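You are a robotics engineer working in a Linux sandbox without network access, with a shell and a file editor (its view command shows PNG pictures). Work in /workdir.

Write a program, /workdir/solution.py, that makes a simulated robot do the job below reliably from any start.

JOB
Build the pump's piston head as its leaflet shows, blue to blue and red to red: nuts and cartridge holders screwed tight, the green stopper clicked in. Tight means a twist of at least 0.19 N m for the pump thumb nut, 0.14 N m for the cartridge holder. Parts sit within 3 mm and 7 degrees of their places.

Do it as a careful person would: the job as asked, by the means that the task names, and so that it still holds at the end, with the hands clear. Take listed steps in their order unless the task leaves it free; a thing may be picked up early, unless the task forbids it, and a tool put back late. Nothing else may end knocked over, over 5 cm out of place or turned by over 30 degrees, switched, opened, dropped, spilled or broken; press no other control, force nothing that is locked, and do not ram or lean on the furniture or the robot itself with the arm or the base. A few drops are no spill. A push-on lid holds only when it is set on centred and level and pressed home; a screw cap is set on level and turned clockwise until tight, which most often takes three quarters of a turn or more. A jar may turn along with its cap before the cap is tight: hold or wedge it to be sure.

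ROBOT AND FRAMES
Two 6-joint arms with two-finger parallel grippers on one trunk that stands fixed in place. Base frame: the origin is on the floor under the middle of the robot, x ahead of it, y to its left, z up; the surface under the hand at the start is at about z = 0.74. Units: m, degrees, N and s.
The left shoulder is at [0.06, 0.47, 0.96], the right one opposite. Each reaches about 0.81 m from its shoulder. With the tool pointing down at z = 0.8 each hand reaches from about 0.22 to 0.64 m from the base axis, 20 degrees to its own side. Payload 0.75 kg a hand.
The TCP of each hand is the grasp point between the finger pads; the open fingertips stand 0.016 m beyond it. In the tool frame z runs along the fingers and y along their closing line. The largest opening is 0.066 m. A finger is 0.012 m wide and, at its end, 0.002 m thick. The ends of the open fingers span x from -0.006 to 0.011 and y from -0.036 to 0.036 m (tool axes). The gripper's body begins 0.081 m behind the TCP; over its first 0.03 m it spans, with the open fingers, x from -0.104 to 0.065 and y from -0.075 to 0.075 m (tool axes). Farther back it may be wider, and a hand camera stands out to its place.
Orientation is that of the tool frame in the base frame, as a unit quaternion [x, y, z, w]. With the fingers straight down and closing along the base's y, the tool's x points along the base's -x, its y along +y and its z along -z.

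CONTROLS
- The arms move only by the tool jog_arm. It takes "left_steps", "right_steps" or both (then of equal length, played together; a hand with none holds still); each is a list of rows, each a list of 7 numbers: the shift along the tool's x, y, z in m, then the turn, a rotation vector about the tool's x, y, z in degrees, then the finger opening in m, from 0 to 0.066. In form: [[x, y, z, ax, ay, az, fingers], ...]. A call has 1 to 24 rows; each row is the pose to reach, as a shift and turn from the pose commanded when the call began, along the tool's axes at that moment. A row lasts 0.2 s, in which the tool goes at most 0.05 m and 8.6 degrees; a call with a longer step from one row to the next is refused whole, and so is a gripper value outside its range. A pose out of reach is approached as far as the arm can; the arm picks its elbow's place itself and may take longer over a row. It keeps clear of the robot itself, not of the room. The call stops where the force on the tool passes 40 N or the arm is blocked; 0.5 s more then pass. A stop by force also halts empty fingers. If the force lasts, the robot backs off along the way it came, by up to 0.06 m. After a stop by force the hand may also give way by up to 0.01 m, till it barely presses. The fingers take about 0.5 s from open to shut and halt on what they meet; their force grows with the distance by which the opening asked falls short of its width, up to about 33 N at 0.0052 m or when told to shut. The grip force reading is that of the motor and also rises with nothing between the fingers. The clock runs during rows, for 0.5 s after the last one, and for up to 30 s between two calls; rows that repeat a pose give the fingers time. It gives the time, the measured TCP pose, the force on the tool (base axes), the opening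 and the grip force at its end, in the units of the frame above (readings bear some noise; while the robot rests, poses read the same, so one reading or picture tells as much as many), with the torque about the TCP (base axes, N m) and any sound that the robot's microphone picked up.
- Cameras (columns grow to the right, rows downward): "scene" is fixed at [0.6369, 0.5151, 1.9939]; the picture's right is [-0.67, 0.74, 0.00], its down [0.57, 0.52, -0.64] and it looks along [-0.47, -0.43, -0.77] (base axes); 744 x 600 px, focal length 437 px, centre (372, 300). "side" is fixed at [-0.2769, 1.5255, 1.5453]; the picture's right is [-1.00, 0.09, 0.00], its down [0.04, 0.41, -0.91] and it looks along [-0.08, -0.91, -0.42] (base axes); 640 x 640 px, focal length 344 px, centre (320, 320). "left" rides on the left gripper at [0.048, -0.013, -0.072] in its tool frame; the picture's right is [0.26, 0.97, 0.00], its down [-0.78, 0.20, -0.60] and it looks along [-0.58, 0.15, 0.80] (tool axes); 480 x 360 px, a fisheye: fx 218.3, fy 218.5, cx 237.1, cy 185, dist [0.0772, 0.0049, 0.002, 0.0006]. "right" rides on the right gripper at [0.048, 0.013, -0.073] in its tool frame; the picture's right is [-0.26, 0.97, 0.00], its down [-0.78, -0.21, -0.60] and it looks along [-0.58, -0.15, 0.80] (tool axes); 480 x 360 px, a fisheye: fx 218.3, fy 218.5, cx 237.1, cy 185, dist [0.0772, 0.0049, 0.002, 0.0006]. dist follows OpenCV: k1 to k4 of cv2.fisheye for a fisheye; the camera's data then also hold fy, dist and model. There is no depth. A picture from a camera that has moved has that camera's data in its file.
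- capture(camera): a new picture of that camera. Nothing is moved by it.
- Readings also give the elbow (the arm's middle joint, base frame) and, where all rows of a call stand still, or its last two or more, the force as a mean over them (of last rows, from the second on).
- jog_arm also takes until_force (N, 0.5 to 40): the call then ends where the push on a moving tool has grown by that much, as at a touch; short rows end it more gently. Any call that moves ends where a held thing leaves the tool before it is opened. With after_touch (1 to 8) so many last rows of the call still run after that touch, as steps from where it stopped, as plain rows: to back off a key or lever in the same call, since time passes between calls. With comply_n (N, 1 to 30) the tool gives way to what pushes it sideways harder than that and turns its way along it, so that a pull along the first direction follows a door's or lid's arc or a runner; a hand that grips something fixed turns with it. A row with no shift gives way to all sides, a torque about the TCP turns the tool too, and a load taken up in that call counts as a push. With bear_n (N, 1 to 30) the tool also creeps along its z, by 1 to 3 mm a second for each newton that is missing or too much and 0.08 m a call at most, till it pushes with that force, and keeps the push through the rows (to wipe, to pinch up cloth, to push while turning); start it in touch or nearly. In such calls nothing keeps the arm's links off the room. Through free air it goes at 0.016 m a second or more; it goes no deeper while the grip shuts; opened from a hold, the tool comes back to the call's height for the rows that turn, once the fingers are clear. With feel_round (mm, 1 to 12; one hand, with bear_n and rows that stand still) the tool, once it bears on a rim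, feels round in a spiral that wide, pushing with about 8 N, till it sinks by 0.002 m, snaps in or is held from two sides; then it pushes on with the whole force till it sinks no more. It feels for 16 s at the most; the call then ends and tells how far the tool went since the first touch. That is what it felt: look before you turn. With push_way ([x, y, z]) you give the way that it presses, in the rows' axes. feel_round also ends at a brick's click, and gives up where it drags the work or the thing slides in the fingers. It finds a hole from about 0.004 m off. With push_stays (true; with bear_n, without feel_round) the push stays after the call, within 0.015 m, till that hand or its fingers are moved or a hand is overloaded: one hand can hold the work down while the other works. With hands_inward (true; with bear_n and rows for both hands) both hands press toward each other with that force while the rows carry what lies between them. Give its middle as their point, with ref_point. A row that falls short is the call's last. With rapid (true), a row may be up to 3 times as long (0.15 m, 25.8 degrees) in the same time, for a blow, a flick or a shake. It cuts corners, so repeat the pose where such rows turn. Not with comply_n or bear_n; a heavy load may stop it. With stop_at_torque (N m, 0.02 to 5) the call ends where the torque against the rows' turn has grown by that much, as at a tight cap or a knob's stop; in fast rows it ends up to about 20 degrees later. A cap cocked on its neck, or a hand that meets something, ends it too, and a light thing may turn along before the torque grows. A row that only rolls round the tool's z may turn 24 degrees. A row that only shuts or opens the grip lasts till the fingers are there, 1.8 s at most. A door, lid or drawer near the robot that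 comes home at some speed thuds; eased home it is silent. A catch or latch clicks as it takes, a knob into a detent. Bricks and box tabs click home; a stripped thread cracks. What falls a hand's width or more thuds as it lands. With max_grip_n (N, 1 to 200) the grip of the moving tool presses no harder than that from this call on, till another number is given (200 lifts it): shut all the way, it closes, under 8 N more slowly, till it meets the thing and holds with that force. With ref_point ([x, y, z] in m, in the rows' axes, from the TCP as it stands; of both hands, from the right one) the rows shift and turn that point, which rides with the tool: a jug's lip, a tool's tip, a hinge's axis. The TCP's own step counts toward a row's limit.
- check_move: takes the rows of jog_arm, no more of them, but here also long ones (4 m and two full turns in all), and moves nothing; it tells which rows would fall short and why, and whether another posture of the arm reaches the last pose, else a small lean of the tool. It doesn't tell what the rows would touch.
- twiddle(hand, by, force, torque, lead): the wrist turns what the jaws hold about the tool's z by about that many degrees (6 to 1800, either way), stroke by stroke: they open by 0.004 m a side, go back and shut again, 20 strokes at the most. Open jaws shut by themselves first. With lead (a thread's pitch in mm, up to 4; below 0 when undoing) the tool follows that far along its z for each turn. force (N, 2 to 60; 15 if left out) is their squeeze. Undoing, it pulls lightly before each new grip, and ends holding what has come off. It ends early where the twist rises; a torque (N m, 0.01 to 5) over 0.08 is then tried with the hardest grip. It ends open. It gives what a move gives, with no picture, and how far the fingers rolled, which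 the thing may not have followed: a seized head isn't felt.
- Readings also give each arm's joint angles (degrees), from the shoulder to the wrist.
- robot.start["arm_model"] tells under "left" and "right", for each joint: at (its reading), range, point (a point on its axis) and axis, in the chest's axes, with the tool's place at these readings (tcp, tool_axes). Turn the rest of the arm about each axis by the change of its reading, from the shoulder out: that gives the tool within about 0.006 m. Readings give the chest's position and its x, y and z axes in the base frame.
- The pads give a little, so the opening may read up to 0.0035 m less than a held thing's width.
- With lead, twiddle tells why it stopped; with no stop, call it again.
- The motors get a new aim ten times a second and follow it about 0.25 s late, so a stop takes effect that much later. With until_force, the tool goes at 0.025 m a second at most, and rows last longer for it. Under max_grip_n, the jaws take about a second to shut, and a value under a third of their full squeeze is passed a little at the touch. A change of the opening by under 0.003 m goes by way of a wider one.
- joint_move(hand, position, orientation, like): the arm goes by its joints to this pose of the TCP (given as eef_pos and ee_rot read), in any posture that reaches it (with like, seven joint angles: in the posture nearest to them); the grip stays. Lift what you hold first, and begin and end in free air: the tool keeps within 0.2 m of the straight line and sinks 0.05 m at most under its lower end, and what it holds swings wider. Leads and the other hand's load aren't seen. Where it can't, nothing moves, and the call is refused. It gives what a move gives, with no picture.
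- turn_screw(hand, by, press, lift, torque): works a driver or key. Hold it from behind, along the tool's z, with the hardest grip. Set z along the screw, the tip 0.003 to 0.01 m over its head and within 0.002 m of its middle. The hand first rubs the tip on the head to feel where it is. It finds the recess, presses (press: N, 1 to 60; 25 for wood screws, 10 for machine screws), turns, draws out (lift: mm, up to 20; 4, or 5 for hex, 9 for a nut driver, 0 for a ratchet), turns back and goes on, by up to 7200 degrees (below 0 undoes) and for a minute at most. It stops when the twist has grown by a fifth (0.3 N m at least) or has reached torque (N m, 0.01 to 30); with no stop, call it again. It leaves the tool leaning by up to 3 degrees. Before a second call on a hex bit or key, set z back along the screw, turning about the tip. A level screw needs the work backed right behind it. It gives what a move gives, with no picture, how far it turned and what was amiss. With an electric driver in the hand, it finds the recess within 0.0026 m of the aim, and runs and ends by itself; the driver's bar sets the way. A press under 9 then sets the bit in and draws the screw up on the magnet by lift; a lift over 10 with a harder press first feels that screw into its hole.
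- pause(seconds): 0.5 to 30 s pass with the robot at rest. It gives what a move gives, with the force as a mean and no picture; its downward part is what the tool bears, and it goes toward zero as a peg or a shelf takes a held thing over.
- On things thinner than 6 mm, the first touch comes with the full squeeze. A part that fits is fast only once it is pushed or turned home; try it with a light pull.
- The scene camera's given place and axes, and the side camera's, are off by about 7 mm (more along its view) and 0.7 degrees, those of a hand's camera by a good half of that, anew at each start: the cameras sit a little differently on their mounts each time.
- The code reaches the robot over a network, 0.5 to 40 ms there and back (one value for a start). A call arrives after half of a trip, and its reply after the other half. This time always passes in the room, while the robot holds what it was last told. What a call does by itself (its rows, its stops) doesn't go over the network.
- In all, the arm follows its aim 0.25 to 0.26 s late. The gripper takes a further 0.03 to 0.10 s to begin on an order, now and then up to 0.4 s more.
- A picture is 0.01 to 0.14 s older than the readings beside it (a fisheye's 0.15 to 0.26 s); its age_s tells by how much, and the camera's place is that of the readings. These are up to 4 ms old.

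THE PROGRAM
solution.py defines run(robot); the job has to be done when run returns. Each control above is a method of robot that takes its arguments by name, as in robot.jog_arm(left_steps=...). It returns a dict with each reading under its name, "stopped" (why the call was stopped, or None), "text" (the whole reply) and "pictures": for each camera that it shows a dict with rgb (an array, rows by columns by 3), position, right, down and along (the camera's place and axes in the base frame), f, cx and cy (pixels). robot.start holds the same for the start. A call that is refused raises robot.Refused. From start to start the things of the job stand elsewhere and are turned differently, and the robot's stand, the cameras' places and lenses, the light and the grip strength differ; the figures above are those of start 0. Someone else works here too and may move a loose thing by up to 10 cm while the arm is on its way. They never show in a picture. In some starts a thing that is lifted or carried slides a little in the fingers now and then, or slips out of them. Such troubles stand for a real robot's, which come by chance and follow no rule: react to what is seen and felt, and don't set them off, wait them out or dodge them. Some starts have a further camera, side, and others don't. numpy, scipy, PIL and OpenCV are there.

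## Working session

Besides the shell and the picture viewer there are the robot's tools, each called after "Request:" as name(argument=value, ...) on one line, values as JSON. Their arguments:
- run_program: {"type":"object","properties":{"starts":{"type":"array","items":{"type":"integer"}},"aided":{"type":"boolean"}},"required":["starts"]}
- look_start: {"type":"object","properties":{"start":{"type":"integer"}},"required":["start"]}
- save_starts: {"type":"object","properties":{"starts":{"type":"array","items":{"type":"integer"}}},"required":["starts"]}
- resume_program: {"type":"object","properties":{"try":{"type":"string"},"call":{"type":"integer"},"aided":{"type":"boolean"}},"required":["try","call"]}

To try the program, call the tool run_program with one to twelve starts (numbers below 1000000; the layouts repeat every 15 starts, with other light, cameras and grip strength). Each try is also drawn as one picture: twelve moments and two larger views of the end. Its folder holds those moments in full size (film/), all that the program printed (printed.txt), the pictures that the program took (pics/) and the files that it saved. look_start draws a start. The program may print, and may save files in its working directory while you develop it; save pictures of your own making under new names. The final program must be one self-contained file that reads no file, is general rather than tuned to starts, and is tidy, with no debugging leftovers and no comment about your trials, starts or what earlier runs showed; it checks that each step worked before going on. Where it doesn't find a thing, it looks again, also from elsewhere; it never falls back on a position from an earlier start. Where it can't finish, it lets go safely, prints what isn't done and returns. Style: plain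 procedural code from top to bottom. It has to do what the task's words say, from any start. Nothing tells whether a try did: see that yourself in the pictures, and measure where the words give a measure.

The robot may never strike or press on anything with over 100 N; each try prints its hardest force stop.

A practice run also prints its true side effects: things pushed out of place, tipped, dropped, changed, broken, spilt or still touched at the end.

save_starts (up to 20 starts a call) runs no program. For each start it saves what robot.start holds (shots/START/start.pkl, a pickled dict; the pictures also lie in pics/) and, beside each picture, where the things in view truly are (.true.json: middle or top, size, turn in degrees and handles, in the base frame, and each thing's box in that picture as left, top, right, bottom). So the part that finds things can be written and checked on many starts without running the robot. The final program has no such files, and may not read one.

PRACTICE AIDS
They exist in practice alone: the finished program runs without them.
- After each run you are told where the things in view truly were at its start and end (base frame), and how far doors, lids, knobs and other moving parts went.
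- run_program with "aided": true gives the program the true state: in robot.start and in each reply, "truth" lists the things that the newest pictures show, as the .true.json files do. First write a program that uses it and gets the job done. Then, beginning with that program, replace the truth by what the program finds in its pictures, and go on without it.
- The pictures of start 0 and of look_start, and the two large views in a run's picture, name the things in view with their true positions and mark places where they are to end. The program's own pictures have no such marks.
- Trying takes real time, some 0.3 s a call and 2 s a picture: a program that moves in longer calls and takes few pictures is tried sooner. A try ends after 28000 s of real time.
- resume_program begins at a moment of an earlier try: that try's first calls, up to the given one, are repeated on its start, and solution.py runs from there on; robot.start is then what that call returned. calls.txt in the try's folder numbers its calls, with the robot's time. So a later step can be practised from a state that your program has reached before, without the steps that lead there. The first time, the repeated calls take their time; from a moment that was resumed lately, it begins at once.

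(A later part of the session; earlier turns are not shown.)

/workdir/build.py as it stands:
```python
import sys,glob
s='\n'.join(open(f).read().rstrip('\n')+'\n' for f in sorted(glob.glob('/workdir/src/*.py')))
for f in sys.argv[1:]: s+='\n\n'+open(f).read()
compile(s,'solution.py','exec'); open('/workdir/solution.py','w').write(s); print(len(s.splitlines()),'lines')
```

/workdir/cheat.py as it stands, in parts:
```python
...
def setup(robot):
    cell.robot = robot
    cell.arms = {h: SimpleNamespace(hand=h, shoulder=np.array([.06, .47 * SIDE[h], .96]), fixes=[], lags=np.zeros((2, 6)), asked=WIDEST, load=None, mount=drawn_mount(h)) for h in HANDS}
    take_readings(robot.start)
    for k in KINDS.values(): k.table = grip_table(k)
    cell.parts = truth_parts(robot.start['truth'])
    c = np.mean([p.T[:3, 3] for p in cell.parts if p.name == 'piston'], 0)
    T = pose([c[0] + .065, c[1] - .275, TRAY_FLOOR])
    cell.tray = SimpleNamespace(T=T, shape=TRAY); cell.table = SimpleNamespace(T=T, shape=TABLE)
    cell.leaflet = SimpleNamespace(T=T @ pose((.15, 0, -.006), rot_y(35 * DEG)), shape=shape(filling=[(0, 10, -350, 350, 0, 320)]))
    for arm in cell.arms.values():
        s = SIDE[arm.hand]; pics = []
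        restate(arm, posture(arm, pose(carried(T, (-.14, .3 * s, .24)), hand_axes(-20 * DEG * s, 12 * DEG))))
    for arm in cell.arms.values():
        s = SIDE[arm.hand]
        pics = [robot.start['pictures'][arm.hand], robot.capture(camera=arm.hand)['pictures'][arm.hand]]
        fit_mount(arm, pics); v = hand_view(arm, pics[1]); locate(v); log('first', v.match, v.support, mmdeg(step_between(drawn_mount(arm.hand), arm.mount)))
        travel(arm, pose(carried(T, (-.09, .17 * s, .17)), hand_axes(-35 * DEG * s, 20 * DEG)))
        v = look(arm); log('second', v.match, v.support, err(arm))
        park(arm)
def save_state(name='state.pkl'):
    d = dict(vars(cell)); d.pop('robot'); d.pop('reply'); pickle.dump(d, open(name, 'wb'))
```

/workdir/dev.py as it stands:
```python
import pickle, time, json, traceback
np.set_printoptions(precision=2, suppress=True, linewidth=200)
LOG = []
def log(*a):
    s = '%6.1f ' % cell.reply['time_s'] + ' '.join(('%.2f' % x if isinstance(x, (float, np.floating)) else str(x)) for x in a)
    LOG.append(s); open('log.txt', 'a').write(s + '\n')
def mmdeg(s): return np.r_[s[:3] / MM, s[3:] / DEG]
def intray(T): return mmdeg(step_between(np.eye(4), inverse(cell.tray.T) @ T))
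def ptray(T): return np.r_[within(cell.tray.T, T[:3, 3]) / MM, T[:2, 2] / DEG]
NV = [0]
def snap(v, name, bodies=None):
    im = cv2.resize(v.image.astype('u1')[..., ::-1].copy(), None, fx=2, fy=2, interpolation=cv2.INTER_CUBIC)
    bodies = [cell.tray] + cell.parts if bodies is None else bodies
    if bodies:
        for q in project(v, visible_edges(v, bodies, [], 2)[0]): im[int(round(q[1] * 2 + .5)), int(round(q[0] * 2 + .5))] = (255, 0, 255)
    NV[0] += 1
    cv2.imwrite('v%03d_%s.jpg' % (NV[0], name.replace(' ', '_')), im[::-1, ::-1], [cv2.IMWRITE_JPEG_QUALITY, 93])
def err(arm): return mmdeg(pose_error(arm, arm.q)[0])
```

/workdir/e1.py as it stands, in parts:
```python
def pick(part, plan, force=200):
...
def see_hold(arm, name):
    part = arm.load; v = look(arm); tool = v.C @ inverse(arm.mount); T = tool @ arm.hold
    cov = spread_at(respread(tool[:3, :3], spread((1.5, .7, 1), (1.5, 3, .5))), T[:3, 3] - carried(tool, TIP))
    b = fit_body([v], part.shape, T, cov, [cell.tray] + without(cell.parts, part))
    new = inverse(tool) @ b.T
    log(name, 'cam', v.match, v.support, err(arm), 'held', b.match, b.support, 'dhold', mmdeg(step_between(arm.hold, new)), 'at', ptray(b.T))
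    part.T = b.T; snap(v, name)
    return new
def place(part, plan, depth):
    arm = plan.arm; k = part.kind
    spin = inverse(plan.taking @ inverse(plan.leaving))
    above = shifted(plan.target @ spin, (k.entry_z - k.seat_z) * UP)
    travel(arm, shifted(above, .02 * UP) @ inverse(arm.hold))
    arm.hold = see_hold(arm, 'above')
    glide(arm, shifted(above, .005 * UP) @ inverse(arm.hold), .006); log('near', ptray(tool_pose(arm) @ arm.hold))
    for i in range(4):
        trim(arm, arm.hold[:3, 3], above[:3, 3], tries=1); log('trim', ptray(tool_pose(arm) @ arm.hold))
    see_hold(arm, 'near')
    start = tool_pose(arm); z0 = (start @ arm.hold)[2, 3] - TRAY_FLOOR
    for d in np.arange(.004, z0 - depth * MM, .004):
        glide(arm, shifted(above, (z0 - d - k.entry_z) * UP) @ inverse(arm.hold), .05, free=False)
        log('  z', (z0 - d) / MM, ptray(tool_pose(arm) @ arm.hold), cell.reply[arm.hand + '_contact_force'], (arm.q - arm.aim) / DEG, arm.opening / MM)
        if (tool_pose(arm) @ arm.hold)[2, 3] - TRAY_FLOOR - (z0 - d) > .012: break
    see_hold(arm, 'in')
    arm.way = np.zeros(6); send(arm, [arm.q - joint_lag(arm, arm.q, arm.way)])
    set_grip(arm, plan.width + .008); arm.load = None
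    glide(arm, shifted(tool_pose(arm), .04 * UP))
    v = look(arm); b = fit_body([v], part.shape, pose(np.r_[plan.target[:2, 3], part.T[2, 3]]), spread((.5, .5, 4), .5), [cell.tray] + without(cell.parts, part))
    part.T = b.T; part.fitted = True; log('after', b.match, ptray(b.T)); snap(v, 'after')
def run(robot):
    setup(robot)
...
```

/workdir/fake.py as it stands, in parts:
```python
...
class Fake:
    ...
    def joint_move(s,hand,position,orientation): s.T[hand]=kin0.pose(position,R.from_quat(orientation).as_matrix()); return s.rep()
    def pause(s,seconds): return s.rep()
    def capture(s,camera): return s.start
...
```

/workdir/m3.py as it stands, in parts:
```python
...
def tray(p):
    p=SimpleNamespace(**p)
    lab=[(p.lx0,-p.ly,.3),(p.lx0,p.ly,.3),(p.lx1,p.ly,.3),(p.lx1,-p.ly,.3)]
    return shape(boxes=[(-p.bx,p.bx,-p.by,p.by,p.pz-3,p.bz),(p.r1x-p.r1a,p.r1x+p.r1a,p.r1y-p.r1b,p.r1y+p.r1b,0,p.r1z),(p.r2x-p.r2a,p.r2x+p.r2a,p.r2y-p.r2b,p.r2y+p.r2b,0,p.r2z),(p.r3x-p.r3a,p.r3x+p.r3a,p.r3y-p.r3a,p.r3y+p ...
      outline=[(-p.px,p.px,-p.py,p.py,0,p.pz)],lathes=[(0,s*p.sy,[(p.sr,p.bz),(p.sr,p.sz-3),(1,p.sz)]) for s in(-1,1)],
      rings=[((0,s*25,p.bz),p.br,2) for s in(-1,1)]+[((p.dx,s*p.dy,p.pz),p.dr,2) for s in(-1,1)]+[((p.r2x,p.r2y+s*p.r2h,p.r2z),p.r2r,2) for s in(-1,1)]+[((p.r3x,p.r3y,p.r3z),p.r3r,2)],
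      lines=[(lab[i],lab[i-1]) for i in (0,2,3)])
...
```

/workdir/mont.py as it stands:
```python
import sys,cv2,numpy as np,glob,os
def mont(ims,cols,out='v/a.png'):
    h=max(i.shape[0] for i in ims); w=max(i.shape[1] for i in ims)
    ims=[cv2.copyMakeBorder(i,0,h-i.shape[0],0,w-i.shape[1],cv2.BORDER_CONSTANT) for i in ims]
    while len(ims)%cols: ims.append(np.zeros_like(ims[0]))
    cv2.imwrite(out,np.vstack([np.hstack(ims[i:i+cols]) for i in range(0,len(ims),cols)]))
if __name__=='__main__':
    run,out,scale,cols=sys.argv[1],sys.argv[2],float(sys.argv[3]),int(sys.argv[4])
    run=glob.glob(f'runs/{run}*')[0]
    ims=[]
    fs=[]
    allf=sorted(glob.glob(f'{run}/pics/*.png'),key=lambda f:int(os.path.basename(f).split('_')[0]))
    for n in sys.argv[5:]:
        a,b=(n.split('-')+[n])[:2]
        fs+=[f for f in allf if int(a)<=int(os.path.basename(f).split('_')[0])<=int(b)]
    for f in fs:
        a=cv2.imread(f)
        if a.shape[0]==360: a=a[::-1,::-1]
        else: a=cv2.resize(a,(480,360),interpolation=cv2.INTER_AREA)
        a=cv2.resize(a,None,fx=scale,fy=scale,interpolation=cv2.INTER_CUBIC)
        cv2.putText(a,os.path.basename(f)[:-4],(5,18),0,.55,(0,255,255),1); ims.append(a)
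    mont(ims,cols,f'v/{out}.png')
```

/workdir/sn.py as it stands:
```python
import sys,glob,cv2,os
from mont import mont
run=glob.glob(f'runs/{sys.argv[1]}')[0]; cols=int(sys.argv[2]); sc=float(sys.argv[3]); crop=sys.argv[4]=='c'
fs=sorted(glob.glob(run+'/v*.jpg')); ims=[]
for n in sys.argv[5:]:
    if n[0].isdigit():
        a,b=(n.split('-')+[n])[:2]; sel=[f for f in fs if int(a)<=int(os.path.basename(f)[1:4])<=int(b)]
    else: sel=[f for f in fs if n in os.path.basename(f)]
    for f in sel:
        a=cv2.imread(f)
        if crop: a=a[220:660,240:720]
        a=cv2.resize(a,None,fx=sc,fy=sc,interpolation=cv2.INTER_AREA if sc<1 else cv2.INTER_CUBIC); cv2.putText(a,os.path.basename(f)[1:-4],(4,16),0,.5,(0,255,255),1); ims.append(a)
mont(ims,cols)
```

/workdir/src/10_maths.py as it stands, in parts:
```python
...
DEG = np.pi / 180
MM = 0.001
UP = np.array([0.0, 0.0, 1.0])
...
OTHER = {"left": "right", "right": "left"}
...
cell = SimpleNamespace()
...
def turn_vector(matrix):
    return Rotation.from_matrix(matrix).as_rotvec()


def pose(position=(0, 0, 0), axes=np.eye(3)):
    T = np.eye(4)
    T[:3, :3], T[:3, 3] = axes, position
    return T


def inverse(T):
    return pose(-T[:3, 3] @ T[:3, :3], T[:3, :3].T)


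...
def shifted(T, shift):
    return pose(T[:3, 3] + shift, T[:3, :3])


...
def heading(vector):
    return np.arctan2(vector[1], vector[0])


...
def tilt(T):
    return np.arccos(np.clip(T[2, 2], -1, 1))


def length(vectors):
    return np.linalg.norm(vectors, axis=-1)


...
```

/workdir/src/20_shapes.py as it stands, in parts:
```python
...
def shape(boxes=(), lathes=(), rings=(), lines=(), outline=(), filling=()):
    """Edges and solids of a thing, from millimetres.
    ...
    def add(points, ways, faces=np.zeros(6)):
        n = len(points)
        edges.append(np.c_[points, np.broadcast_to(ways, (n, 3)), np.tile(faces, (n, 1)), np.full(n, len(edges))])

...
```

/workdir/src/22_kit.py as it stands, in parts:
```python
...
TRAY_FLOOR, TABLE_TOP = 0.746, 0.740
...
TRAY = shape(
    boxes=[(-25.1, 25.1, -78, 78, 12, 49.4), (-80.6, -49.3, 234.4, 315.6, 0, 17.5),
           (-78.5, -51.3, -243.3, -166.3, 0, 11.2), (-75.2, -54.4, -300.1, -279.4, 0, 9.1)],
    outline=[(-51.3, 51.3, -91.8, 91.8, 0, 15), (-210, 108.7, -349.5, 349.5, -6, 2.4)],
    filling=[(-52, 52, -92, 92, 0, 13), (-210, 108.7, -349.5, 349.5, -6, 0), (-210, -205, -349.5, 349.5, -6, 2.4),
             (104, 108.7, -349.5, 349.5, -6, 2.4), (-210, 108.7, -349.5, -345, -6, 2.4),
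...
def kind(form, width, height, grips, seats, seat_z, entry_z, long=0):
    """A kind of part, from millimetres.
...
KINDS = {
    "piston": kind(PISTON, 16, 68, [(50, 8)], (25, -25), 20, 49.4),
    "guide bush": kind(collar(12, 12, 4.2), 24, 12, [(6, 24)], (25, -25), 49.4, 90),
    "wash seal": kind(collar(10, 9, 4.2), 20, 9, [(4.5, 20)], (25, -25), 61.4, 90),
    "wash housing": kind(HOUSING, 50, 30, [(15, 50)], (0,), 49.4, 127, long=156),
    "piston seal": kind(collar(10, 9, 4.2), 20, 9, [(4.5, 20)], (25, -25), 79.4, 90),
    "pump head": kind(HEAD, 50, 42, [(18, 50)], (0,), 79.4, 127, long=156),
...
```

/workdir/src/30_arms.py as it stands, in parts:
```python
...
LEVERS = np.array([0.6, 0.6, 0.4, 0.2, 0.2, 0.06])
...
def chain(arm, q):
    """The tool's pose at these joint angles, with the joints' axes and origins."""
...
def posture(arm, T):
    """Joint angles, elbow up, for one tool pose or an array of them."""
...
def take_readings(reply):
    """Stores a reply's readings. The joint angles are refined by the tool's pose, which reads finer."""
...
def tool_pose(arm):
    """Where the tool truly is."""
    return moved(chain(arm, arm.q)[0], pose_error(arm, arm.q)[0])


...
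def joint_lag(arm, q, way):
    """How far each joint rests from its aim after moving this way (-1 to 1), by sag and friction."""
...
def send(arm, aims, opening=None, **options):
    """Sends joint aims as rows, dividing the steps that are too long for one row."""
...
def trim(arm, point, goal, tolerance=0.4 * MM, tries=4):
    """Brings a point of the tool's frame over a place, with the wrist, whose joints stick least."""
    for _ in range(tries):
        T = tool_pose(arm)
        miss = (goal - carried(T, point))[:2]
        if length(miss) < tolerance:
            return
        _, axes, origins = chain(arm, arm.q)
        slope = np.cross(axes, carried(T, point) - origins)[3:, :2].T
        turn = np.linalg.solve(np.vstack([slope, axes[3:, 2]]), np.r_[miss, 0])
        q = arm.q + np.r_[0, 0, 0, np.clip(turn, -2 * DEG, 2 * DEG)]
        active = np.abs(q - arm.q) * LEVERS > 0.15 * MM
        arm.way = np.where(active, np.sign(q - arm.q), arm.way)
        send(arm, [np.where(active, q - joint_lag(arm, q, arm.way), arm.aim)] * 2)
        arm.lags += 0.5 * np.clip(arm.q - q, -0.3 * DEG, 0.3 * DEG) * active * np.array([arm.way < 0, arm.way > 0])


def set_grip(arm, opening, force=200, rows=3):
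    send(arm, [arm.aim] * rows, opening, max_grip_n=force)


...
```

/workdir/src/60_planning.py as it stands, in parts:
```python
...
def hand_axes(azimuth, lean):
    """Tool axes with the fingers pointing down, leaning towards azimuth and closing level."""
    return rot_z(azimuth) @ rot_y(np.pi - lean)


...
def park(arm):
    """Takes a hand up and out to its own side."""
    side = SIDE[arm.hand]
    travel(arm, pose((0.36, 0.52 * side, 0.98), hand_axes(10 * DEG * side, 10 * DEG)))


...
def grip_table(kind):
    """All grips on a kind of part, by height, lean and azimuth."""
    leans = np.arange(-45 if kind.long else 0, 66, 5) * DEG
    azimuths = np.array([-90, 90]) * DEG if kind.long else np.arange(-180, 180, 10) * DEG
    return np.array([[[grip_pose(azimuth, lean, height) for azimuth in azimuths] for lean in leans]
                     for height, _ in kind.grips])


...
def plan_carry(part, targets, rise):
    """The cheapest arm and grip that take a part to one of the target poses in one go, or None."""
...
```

View /workdir/v/a.png

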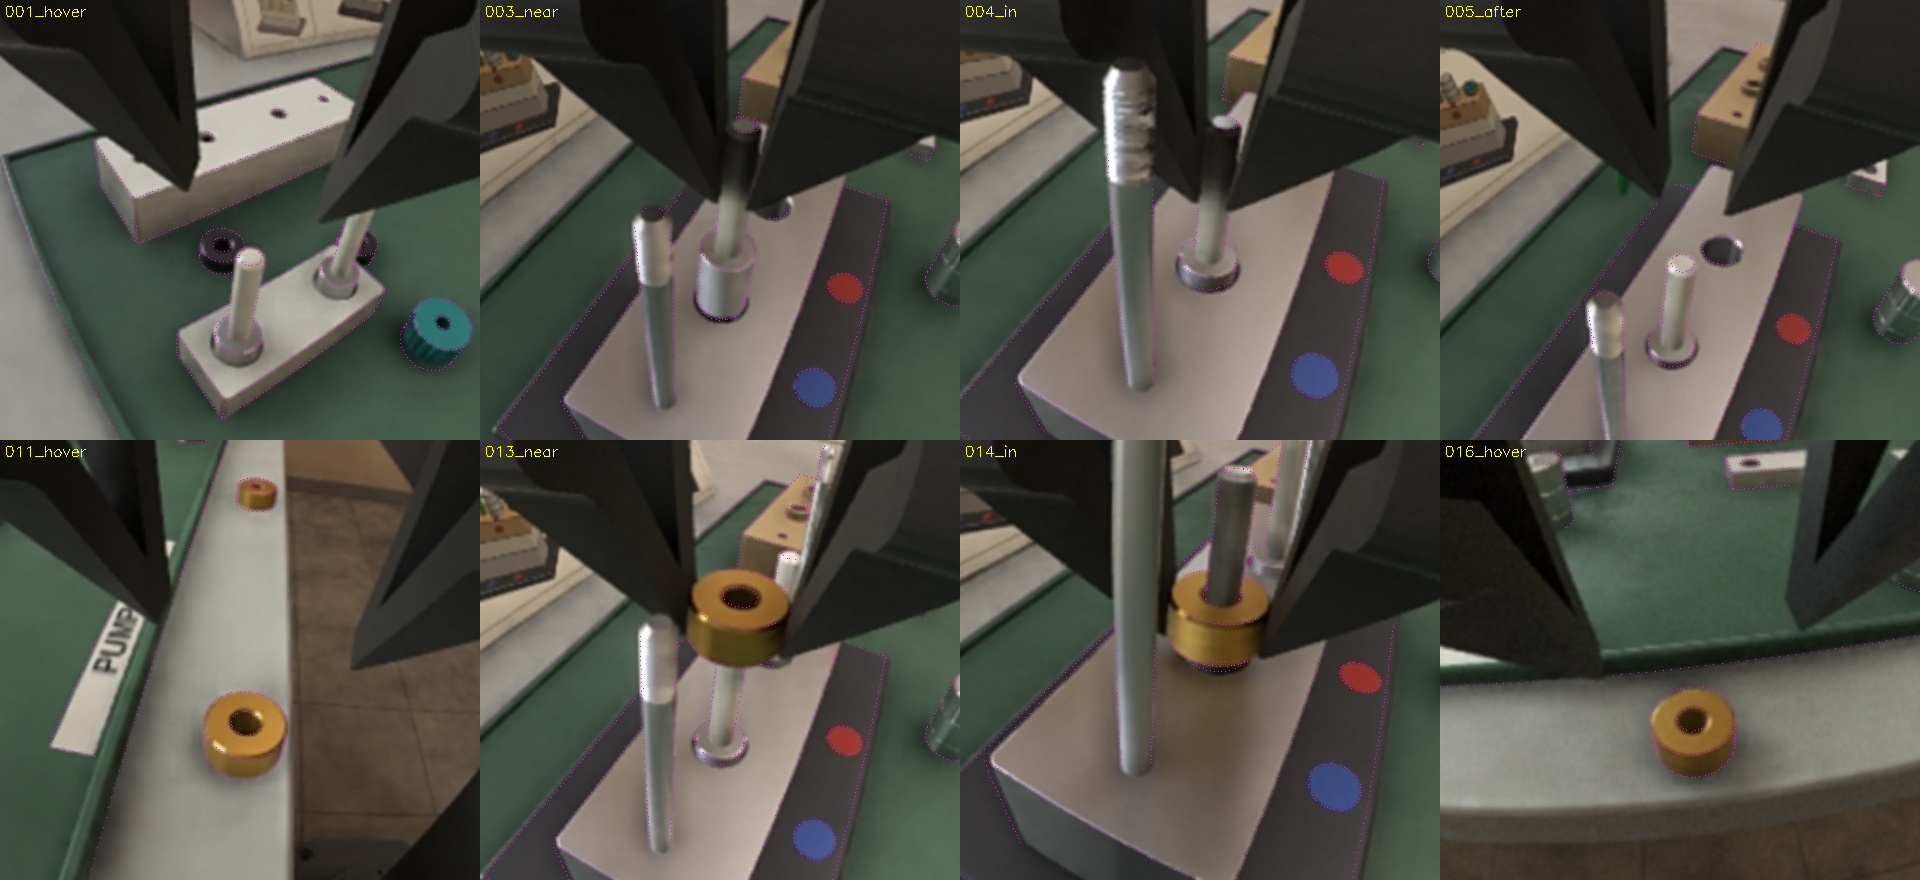

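```bash
cd /workdir && python3 - <<'E'
import re
s=open('src/22_kit.py').read()
s=s.replace('(25, -25), 20, 49.4)','(25, -25), 28, 49.4)').replace('(25, -25), 49.4, 90)','(25, -25), 53.7, 96)').replace('61.4, 90)','65.7, 96)').replace('79.4, 90)','79.4, 96)')
open('src/22_kit.py','w').write(s)
s=open('src/30_arms.py').read()
a=s.index('        q = arm.q + np.r_[0, 0, 0, np.clip(turn'); b=s.index('def set_grip')
s=s[:a]+'''        turn = np.r_[0, 0, 0, np.clip(turn, -2 * DEG, 2 * DEG)]
        way = np.where(np.abs(turn) * LEVERS > 0.25 * MM, np.sign(turn), arm.way)
        aim = arm.aim + 0.9 * turn + 0.13 * DEG * (way - arm.way)
        arm.way = way
        send(arm, [aim])


'''+s[b:]
open('src/30_arms.py','w').write(s)
E
cat >> dev.py <<'E'
import re as _re
class Spy:
    def __init__(s, robot, n=0): s.r = robot; s.n = n; s.start = robot.start; s.Refused = robot.Refused; s.seen = set()
    def __getattr__(s, name):
        def f(**k):
            s.n += 1; r = getattr(s.r, name)(**k)
            for line in r['text'].split('\n'):
                key = _re.sub(r'[-\d.]+', '#', line)
                if name != 'capture' and not _re.match(r'(left_|right_|time_s|chest)', line) and (key not in s.seen or _re.search('short|sound|heard|stop|click|thud|slid|left the', line)):
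                    s.seen.add(key); log('   TEXT', s.n, name, line[:400])
            return r
        return f
def save_state():
    d = dict(vars(cell)); d.pop('robot'); d.pop('reply'); pickle.dump(d, open('state_%d.pkl' % cell.robot.n, 'wb')); log('STATE', cell.robot.n)
def load_state(robot, run, n):
    vars(cell).update(pickle.load(open(f'/workdir/runs/{run}/state_{n}.pkl', 'rb'))); cell.robot = Spy(robot, n); take_readings(robot.start)
    for k in KINDS.values(): k.table = grip_table(k)
    for p in cell.parts: p.kind = KINDS[p.name]; p.shape = p.kind.shape
    cell.tray.shape = TRAY
E
python3 - <<'E'
s=open('/workdir/cheat.py').read()
s=s[:s.index('def save_state')].replace('cell.robot = robot\n','cell.robot = robot = Spy(robot)\n')
open('/workdir/cheat.py','w').write(s)
s=open('/workdir/e1.py').read()
a=s.index('    for i in range(4):'); b=s.index("    see_hold(arm, 'in')")
s=s[:a]+'''    for i in range(4):
        if length((tool_pose(arm) @ arm.hold - above)[:2, 3]) < .4 * MM: break
        trim(arm, arm.hold[:3, 3], above[:3, 3], tries=1); log('trim', ptray(tool_pose(arm) @ arm.hold))
    see_hold(arm, 'near')
    start = chain(arm, arm.q)[0]; z0 = (tool_pose(arm) @ arm.hold)[2, 3] - TRAY_FLOOR; last = z0
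    for z in (k.entry_z - .004, k.entry_z - .01, k.seat_z, k.seat_z - .006, k.seat_z - .012):
        if z >= last: continue
        n = 2 + int((last - z) / .005); qs = np.array([posture(arm, shifted(start, (zz - z0) * UP)) for zz in np.linspace(last, z, n)]); aims = []
        for a, b in zip(qs, qs[1:]):
            arm.way = np.clip(arm.way + (b - a) * LEVERS / (.5 * MM), -1, 1); aims.append(b - joint_lag(arm, b, arm.way))
        if last == z0: off = (arm.aim - (qs[0] - joint_lag(arm, qs[0], arm.way))) * [1, 0, 0, 1, 0, 1]
        send(arm, [a + off for a in aims]); last = z
        log('  z', z / MM, ptray(tool_pose(arm) @ arm.hold), cell.reply[arm.hand + '_contact_force'], (arm.q - arm.aim) / DEG, arm.opening / MM)
        if (tool_pose(arm) @ arm.hold)[2, 3] - TRAY_FLOOR - z > .009: break
'''+s[b:]
a=s.index('def run')
s=s[:a]+'''def do(name):
    k = KINDS[name]
    for y in k.seats:
        t0 = time.process_time()
        plans = [(p, plan_carry(p, [cell.tray.T @ pose((0, y, k.seat_z))], k.entry_z - k.seat_z + .02)) for p in cell.parts if p.name == name and not p.fitted]
        part, plan = min([x for x in plans if x[1]], key=lambda x: x[1].cost)
        log('PLAN', name, y, plan.arm.hand, plan.cost, 180 - tilt(plan.taking) / DEG, heading(-plan.taking[:3, 0]) / DEG, heading(-plan.leaving[:3, 0]) / DEG, time.process_time() - t0)
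        o = cell.arms[OTHER[plan.arm.hand]]
        if abs(tool_pose(o)[1, 3]) < .5: park(o)
        pick(part, plan); save_state(); place(part, plan, 0); save_state()
'''
open('/workdir/e1.py','w').write(s)
E
cat > e2.py <<'E'
def run(robot):
    setup(robot)
    try:
        arm = cell.arms['right']
        for p, az, lean in (((.265, -.129, .76), 10, 20), ((.265, -.129, .78), 10, 20), ((.265, -.129, .76), 60, 20), ((.265, -.129, .76), 10, 0), ((.265, -.4, .76), 10, 0), ((.3, -.4, .76), 10, 20), ((.3, -.2, .76), 10, 40), ((.3, -.2, .76), 10, 20), ((.35, -.0, .76), 0, 40)):
            T = inverse(chain(arm, arm.aim)[0]) @ pose(p, hand_axes(az * DEG, lean * DEG))
            log(p, az, lean, cell.robot.check_move(right_steps=[[*T[:3, 3].tolist(), *(turn_vector(T[:3, :3]) / DEG).tolist(), .03]])['text'])
        cell.table.shape = shape(filling=[(-2000, 2000, -2000, 2000, -200, -6), (-600, -305, -400, 400, 0, 80)])
        for name in list(KINDS)[:6]: do(name)
    except Exception: log(traceback.format_exc()); log(cell.reply['text'])
E
python3 build.py dev.py cheat.py e1.py e2.py; sed -i 's/    def pause/    def check_move(s,**k): return dict(text="ok")\n    def pause/' fake.py;  python3 fake.py 0; grep -A12 -E "Trace" /tmp/fake/log.txt; grep PLAN /tmp/fake/log.txt
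```

```text
991 lines
  10.0 PLAN piston 0.03 left 1.05 20.00 -10.00 -80.00 0.33
  35.3 PLAN piston -0.03 left 1.33 30.00 30.00 -50.00 0.18
  59.9 PLAN guide bush 0.03 left 2.05 20.00 -110.00 -80.00 0.36
  80.1 PLAN guide bush -0.03 right 2.32 20.00 130.00 80.00 0.21
 111.9 PLAN wash seal 0.03 left 2.99 20.00 -0.00 -80.00 0.26
 142.4 PLAN wash seal -0.03 left 3.60 25.00 -70.00 -50.00 0.17
 167.2 PLAN wash housing 0.00 left 2.20 35.00 -90.00 -90.00 0.03
 190.6 PLAN piston seal 0.03 left 3.13 20.00 -0.00 -70.00 0.26
 216.8 PLAN piston seal -0.03 left 3.92 25.00 -100.00 -50.00 0.15
 242.8 PLAN pump head 0.00 right 1.89 35.00 90.00 90.00 0.03
```

Request:
run_program(starts=[0,4], aided=true)

```text
start 0: the program ran to its end; ended at 307 s after 270 calls; force stops 0; side effects: none; picture: runs/007_start0/film.png
truly, at the start (base frame, m): pump piston middle [0.44, 0.3, 0.78], turned -90.0 degrees; guide bush middle [0.261, 0.045, 0.746], turned -16.0 degrees; wash seal middle [0.455, 0.216, 0.75], turned 18.0 degrees; piston seal middle [0.394, 0.378, 0.744], turned -123.0 degrees; pump piston middle [0.44, 0.25, 0.78], turned -90.0 degrees; guide bush middle [0.265, -0.129, 0.746], turned -71.0 degrees; wash seal middle [0.488, 0.273, 0.75], turned -80.0 degrees; piston seal middle [0.311, 0.186, 0.75], turned 64.0 degrees; wash housing middle [0.54, 0.225, 0.761], turned -90.0 degrees; pump head middle [0.54, -0.225, 0.767], turned -90.0 degrees; inlet check cartridge middle [0.342, -0.278, 0.762], turned -88.0 degrees; outlet check cartridge middle [0.335, -0.313, 0.762], turned 106.0 degrees; pump thumb nut middle [0.398, 0.227, 0.754], turned -95.0 degrees; cartridge holder middle [0.41, -0.06, 0.765], turned 156.0 degrees; pump thumb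 nut middle [0.405, -0.296, 0.754], turned 26.0 degrees; cartridge holder middle [0.325, -0.232, 0.765], turned -51.0 degrees
truly, at the end (base frame, m): pump piston middle [0.505, -0.025, 0.808], turned -56.0 degrees; piston seal middle [0.505, 0.025, 0.83], turned -112.0 degrees; pump piston middle [0.505, 0.025, 0.808], turned -124.0 degrees; piston seal middle [0.505, -0.025, 0.83], turned -157.0 degrees; wash housing middle [0.506, 0.0, 0.811], turned -90.0 degrees; pump head middle [0.505, 0.001, 0.847], turned -90.0 degrees; inlet check cartridge middle [0.342, -0.278, 0.762], turned -88.0 degrees; outlet check cartridge middle [0.335, -0.313, 0.762], turned 106.0 degrees; pump thumb nut middle [0.398, 0.227, 0.754], turned -95.0 degrees; cartridge holder middle [0.41, -0.06, 0.765], turned 156.0 degrees; pump thumb nut middle [0.405, -0.296, 0.754], turned 26.0 degrees; cartridge holder middle [0.325, -0.232, 0.765], turned -51.0 degrees; purge stopper middle [0.587, -0.084, 0.776], turned 64.0 degrees; pump drive block middle [0.505, 0.0, 0.809], turned -90.0 degrees; pump kit tray middle [0.455, 0.0, 0.752], turned -90.0 degrees; piston head leaflet middle [0.752, -0.084, 0.873], turned -93.0 degrees

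start 4: the program ran to its end; ended at 188 s after 168 calls; force stops 0; side effects: none; picture: runs/007_start4/film.png
truly, at the start (base frame, m): pump piston middle [0.44, 0.3, 0.78], turned -90.0 degrees; guide bush middle [0.326, 0.002, 0.752], turned 173.0 degrees; wash seal middle [0.388, 0.331, 0.75], turned -169.0 degrees; piston seal middle [0.43, 0.137, 0.75], turned 106.0 degrees; pump piston middle [0.44, 0.25, 0.78], turned -90.0 degrees; guide bush middle [0.267, 0.152, 0.746], turned 169.0 degrees; wash seal middle [0.317, 0.088, 0.75], turned 130.0 degrees; piston seal middle [0.399, 0.382, 0.744], turned -60.0 degrees; wash housing middle [0.575, 0.19, 0.761], turned 85.0 degrees; pump head middle [0.54, -0.225, 0.767], turned -90.0 degrees; inlet check cartridge middle [0.358, 0.048, 0.762], turned 104.0 degrees; outlet check cartridge middle [0.417, -0.019, 0.762], turned -177.0 degrees; pump thumb nut middle [0.266, -0.024, 0.748], turned -27.0 degrees; cartridge holder middle [0.262, 0.072, 0.759], turned -10.0 degrees; pump thumb nut middle [0.595, 0.066, 0.754], turned 68.0 degrees; cartridge holder middle [0.342, -0.328, 0.765], turned 76.0 degrees
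truly, at the end (base frame, m): pump piston middle [0.505, -0.025, 0.808], turned -147.0 degrees; guide bush middle [0.544, 0.045, 0.767], turned -14.0 degrees; wash seal middle [0.505, -0.025, 0.804], turned 100.0 degrees; piston seal middle [0.43, 0.137, 0.75], turned 106.0 degrees; pump piston middle [0.5, 0.055, 0.804], turned -170.0 degrees; guide bush middle [0.268, 0.174, 0.746], turned 111.0 degrees; wash seal middle [0.526, 0.025, 0.805], turned 31.0 degrees; piston seal middle [0.399, 0.382, 0.744], turned -60.0 degrees; wash housing middle [0.575, 0.19, 0.761], turned 85.0 degrees; pump head middle [0.54, -0.225, 0.767], turned -90.0 degrees; inlet check cartridge middle [0.358, 0.048, 0.762], turned 104.0 degrees; outlet check cartridge middle [0.417, -0.019, 0.762], turned -177.0 degrees; pump thumb nut middle [0.266, -0.024, 0.748], turned -27.0 degrees; cartridge holder middle [0.262, 0.072, 0.759], turned -10.0 degrees; pump thumb nut middle [0.595, 0.066, 0.754], turned 68.0 degrees; cartridge holder middle [0.342, -0.328, 0.765], turned 76.0 degrees
```

```bash
cd /workdir; head -30 runs/007_start0/log.txt | cut -c1-330; grep TEXT runs/007_start*/log.txt | cut -c1-300 | tail -20
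```

```text
   3.5 first 0.89 387.99 [ 6.13  1.43 -5.5  -0.15 -0.14  0.09]
   3.5    TEXT 4 jog_arm left joints allow a turn about the tool's z of: [180.0, -160.0]
   5.3 second 0.82 393.72 [ 0.34  1.87 -0.35 -0.6   1.15  0.27]
   8.7 first 0.88 367.11 [ 1.42  3.88 -4.53 -0.01  0.02 -0.07]
   8.7    TEXT 8 jog_arm right joints allow a turn about the tool's z of: [160.0, -180.0]
  10.6 second 0.85 408.76 [-0.43 -2.84 -1.    0.53  0.58  1.19]
  13.9    TEXT 11 check_move right hand would fall short: row 1 (row 1: the arm would meet the robot's body; short by 0.01 m and 1.0 degrees; no clear posture reaches the last pose from here; it does with the tool turned by [-12.0, 9.0, -4.0] degrees about the base axes)
  13.9 (0.265, -0.129, 0.76) 10 20 right hand would fall short: row 1 (row 1: the arm would meet the robot's body; short by 0.01 m and 1.0 degrees; no clear posture reaches the last pose from here; it does with the tool turned by [-12.0, 9.0, -4.0] degrees about the base axes)
  13.9    TEXT 12 check_move every row is in reach
  13.9 (0.265, -0.129, 0.78) 10 20 every row is in reach
  13.9 (0.265, -0.129, 0.76) 60 20 every row is in reach
  13.9 (0.265, -0.129, 0.76) 10 0 every row is in reach
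  13.9 (0.265, -0.4, 0.76) 10 0 every row is in reach
  13.9    TEXT 16 check_move right hand would fall short: row 1 (row 1: the arm can't take that pose from this posture; short by 0.03 m and 3.0 degrees; another posture of the arm reaches the last pose)
  13.9 (0.3, -0.4, 0.76) 10 20 right hand would fall short: row 1 (row 1: the arm can't take that pose from this posture; short by 0.03 m and 3.0 degrees; another posture of the arm reaches the last pose)
  13.9 (0.3, -0.2, 0.76) 10 40 every row is in reach
  13.9 (0.3, -0.2, 0.76) 10 20 every row is in reach
  13.9 (0.35, -0.0, 0.76) 0 40 every row is in reach
  13.9 PLAN piston 0.03 left 1.02 20.00 -50.00 -80.00 0.26
  17.1 hover 0.87 284.68 [ 1.45  1.43 -0.26 -0.95  0.85  0.32] miss [ 3.07  0.59  0.35 -0.16 -0.06 -0.15]
  17.1 part 0.68 81.50 [-0.47  0.41  0.12 -0.    0.03  0.  ]
  18.9 down [ 2.34 -2.85  1.62 -0.28 -0.25  0.04]
  21.8 trim [-0.88  0.18 -1.67  0.81  0.1  -0.01]
  23.5 grip 6.60 33.10 [-0.97  0.17 -1.77  0.62  0.19  0.04]
  25.0 STATE 28
  28.8 above cam 0.74 405.69 [ 0.76  1.28  1.1  -1.28  1.25 -0.6 ] held 0.67 95.03 dhold [-1.32  0.65  0.02 -0.75 -0.82  0.03] at [ 1.04 24.05 73.32 -0.95  1.03]
  30.6 near [-0.64 25.02 57.22 -0.21 -0.09]
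  31.4 trim [-0.26 24.53 54.71 -0.11 -0.18]
  32.1 trim [-0.13 24.39 54.79 -0.12 -0.17]
  32.8 trim [ 1.03 25.6  54.49 -0.36 -0.44]
runs/007_start0/log.txt:   3.5    TEXT 4 jog_arm left joints allow a turn about the tool's z of: [180.0, -160.0]
runs/007_start0/log.txt:   8.7    TEXT 8 jog_arm right joints allow a turn about the tool's z of: [160.0, -180.0]
runs/007_start0/log.txt:  13.9    TEXT 11 check_move right hand would fall short: row 1 (row 1: the arm would meet the robot's body; short by 0.01 m and 1.0 degrees; no clear posture reaches the last pose from here; it does with the tool turned by [-12.0, 9.0, -4.0] degrees about the base axes)
runs/007_start0/log.txt:  13.9    TEXT 12 check_move every row is in reach
runs/007_start0/log.txt:  13.9    TEXT 16 check_move right hand would fall short: row 1 (row 1: the arm can't take that pose from this posture; short by 0.03 m and 3.0 degrees; another posture of the arm reaches the last pose)
runs/007_start4/log.txt:   3.1    TEXT 4 jog_arm left joints allow a turn about the tool's z of: [180.0, -160.0]
runs/007_start4/log.txt:   8.2    TEXT 8 jog_arm right joints allow a turn about the tool's z of: [160.0, -180.0]
runs/007_start4/log.txt:  13.4    TEXT 11 check_move right hand would fall short: row 1 (row 1: the arm would meet the robot's body; short by 0.01 m and 0.0 degrees; no clear posture reaches the last pose from here; it does with the tool turned by [-12.0, 9.0, -4.0] degrees about the base axes)
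runs/007_start4/log.txt:  13.4    TEXT 12 check_move right hand would fall short: row 1 (row 1: the arm would meet the robot's body; short by 0.005 m and 0.0 degrees; no clear posture reaches the last pose from here; it does with the tool turned by [-12.0, 9.0, -4.0] degrees about the base axes)
runs/007_start4/log.txt:  13.4    TEXT 13 check_move every row is in reach
runs/007_start4/log.txt:  13.4    TEXT 16 check_move right hand would fall short: row 1 (row 1: the arm can't take that pose from this posture; short by 0.03 m and 2.0 degrees; another posture of the arm reaches the last pose)
```

```bash
cd /workdir && grep -A22 "PLAN wash housing" runs/007_start0/log.txt | cut -c1-200; grep -A25 "PLAN pump head" runs/007_start0/log.txt | cut -c1-200; echo; grep -A18 -m1 "PLAN piston" runs/007_start4/log.txt | cut -c1-200; python3 sn.py 007_start0 3 .65 f 31 33 35 47 48 49; cp v/a.png v/b.png;  python3 sn.py 007_start4 3 .65 f 1-3
```

```text
 190.2 PLAN wash housing 0.00 left 2.15 35.00 -90.00 -90.00 0.02
 194.0 hover 0.77 292.40 [ 2.71 -0.15  1.95 -1.8   0.28  0.08] miss [-1.39  1.47  3.37  0.11 -0.21  0.19]
 194.0 part 0.88 244.62 [-0.35  0.42 -0.42 -0.07  0.02  0.08]
 195.8 down [ 1.9   0.11  1.31  0.03 -0.45  0.14]
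 197.3 trim [ 0.21 -0.25  1.51 -0.06  0.25  0.16]
 199.0 grip 49.50 32.70 [-0.19 -0.07  1.6  -0.09  0.51 -0.01]
 200.6 STATE 179
 203.9 above cam 0.97 64.26 [ 1.48  0.89  2.02 -1.46  0.93 -0.82] held 0.69 225.60 dhold [-0.72 -0.24  1.03  0.06 -0.45 -0.06] at [ -0.4    1.04 141.95   0.41  -0.17]
 205.3 near [ -0.79   1.82 130.42   0.45  -0.38]
 206.0 trim [ -0.88   0.68 128.95   0.45  -0.11]
 206.8 trim [ -1.68  -0.52 128.64   0.41  -0.06]
 207.5 trim [  0.53  -0.46 126.53  -0.18  -0.  ]
 208.2 trim [ -0.52   0.31 125.69   0.09  -0.32]
 208.2 near cam 0.98 61.48 [ 1.45  0.89  1.63 -1.42  0.87 -0.72] held 0.70 227.84 dhold [ 0.01  0.    0.01  0.02  0.02 -0.04] at [ -0.51   0.34 125.33   0.03  -0.35]
 209.0   z 123.00 [ -0.76  -0.64 123.57  -0.01  -0.04] [6.4, -5.4, 3.0] [-0.06  0.51  0.13  0.01  0.05 -0.08] 49.50
 210.0   z 117.00 [ -0.68  -0.73 118.17  -0.03  -0.05] [1.3, -0.6, 1.4] [-0.05  0.55 -0.05  0.41  0.22 -0.06] 49.50
 213.3   z 49.40 [-0.57 -0.39 50.17 -0.2  -0.03] [4.1, -2.8, 0.2] [-0.05  0.31  0.52  0.3  -0.23  0.23] 49.50
 214.2   z 43.40 [-0.43 -1.26 48.92 -0.22  0.26] [2.5, -0.5, 4.9] [-0.05 -0.09  0.48  0.15 -0.02  0.08] 49.50
 215.2   z 37.40 [-0.25 -1.43 48.48 -0.17  0.57] [2.7, 0.4, 12.6] [ 0.05 -0.62  0.54 -0.07  0.34  0.05] 49.50
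 215.2 in cam 0.70 172.01 [ 1.84  0.77  1.91 -1.57  0.81 -0.24] held 0.73 156.77 dhold [ 0.03 -0.12  0.02  0.15  0.06 -0.09] at [ 0.03 -1.47 48.85 -0.07  0.72]
 218.8 after 0.88 [ 0.08 -0.27 49.33  0.16  0.21]
 218.8 STATE 197
 218.8 PLAN piston seal 0.03 left 4.44 20.00 -80.00 -70.00 0.28
 276.5 PLAN pump head 0.00 right 1.87 35.00 90.00 90.00 0.02
 285.0 hover 0.77 348.09 [ 3.34 -2.42  2.68  1.99 -1.57  0.5 ] miss [ 2.83 -1.06  3.   -1.12 -1.35 -0.56]
 285.0 part 0.81 315.07 [-0.33 -0.02 -0.05  0.08  0.01 -0.  ]
 286.8 down [-0.49 -0.17  1.19 -0.12 -0.18  0.24]
 286.8 trim [-0.49 -0.17  1.19 -0.12 -0.18  0.24]
 288.6 grip 49.50 32.60 [ 0.41  0.12  1.36 -0.   -0.31  0.  ]
 290.1 STATE 253
 293.5 above cam 0.93 61.53 [ 2.15 -1.76  1.57  2.21 -0.57  1.46] held 0.30 120.46 dhold [ 0.62 -0.88  0.77 -0.34  0.48  0.15] at [ -1.3   -2.9  139.45   0.7    1.27]
 294.9 near [ -0.43  -1.05 129.65   0.18   0.17]
 295.6 trim [ -0.21  -0.68 129.97   0.16   0.05]
 296.3 trim [  0.19  -0.41 130.17   0.06  -0.02]
 297.0 trim [  0.17  -0.43 130.29   0.1   -0.02]
 297.9 trim [  0.03  -0.17 130.69   0.2   -0.12]
 297.9 near cam 0.90 61.49 [ 2.36 -2.01  1.76  2.16 -0.69  1.22] held 0.38 145.60 dhold [ 2.33  0.64  0.8  -0.85  2.91 -0.06] at [ -0.31  -2.17 129.     0.81   2.77]
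 298.9   z 123.00 [ -0.64  -1.1  119.14   0.63  -0.34] [1.8, 1.1, -0.4] [-0.13  0.42  0.88 -0.15 -0.   -0.33] 49.50
 299.8   z 117.00 [ -0.04  -0.53 111.42   0.49  -0.2 ] [1.8, 0.9, 0.6] [-0.05  0.69  0.64 -0.36 -0.14 -0.23] 49.50
 301.9   z 79.40 [-0.03  0.27 83.33  0.5  -0.69] [2.6, -2.7, 14.5] [-0.16  0.12  0.12 -0.    0.76 -0.2 ] 49.50
 302.9   z 73.40 [ 0.09  0.57 83.28  0.49 -0.98] [-2.4, -7.4, 18.0] [-0.22 -0.37  0.02  0.12  1.16 -0.03] 49.50
 302.9 in cam 0.83 73.02 [ 3.54 -2.75  3.16  1.92 -0.75  1.19] held 0.36 138.03 dhold [-0.85 -0.12  0.37  0.29 -1.    0.09] at [ 1.12  0.24 85.14  0.24 -1.77]
 306.8 after 0.83 [ 0.11 -0.34 80.27  0.2  -0.26]
 306.8 STATE 270

  13.4 PLAN piston 0.03 left 1.11 20.00 -30.00 -80.00 0.26
  16.4 hover 0.81 199.40 [-1.29 -3.    1.39  0.44 -2.72 -3.9 ] miss [ 0.24  2.05  2.09  0.08 -0.51  0.17]
  16.4 part 0.64 78.75 [-0.28  0.03  0.04 -0.05  0.03 -0.  ]
  18.1 down [-0.39 -1.1  -0.03  0.22 -0.02 -0.37]
  19.5 trim [ 0.05  0.26 -0.86  0.55 -0.21 -0.28]
  21.2 grip 6.80 30.70 [ 0.03 -0.04 -1.06  0.38 -0.26 -0.31]
  22.7 STATE 26
  26.7 above cam 0.64 300.72 [-0.95 -4.1   1.   -0.92 -2.62 -3.21] held 0.68 102.84 dhold [-0.24  0.45  0.55 -1.24 -1.38  0.04] at [-2.71 23.51 62.   -0.48  0.79]
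  28.1 near [ 2.58 25.91 54.01 -0.35 -0.15]
  28.8 trim [ 0.39 25.43 54.69  0.19 -0.09]
  29.5 trim [ 0.52 25.3  54.8   0.17 -0.07]
  30.2 trim [ 0.4  25.42 54.79  0.19 -0.08]
  30.9 trim [-0.84 23.85 54.41  0.57  0.41]
  30.9 near cam 0.66 311.10 [-0.62 -4.2   0.8  -0.93 -2.66 -3.15] held 0.69 103.93 dhold [-0.01 -0.01 -0.45 -0.09 -0.42  0.  ] at [-0.37 23.84 54.56  0.36  0.79]
  31.9   z 45.40 [ 1.51 20.48 50.53  0.04  1.38] [10.7, -9.2, 12.6] [-0.04  0.07  0.4  -0.25 -0.36  0.03] 6.80
  32.8   z 39.40 [ 2.01 19.27 50.77 -0.16  1.83] [6.4, -7.0, 14.2] [-0.01 -0.49  0.39 -0.46 -0.25  0.1 ] 6.90
  32.8 in cam 0.65 313.31 [-0.76 -4.21  0.63 -0.92 -2.69 -3.11] held 0.60 94.77 dhold [ 3.36 -0.96 -0.88  1.28  4.47 -0.06] at [ 0.53 22.4  50.03  1.74 -2.33]
  36.2 after 0.20 [-0.21 24.99 56.05  0.92  0.01]
  36.2 STATE 41
```

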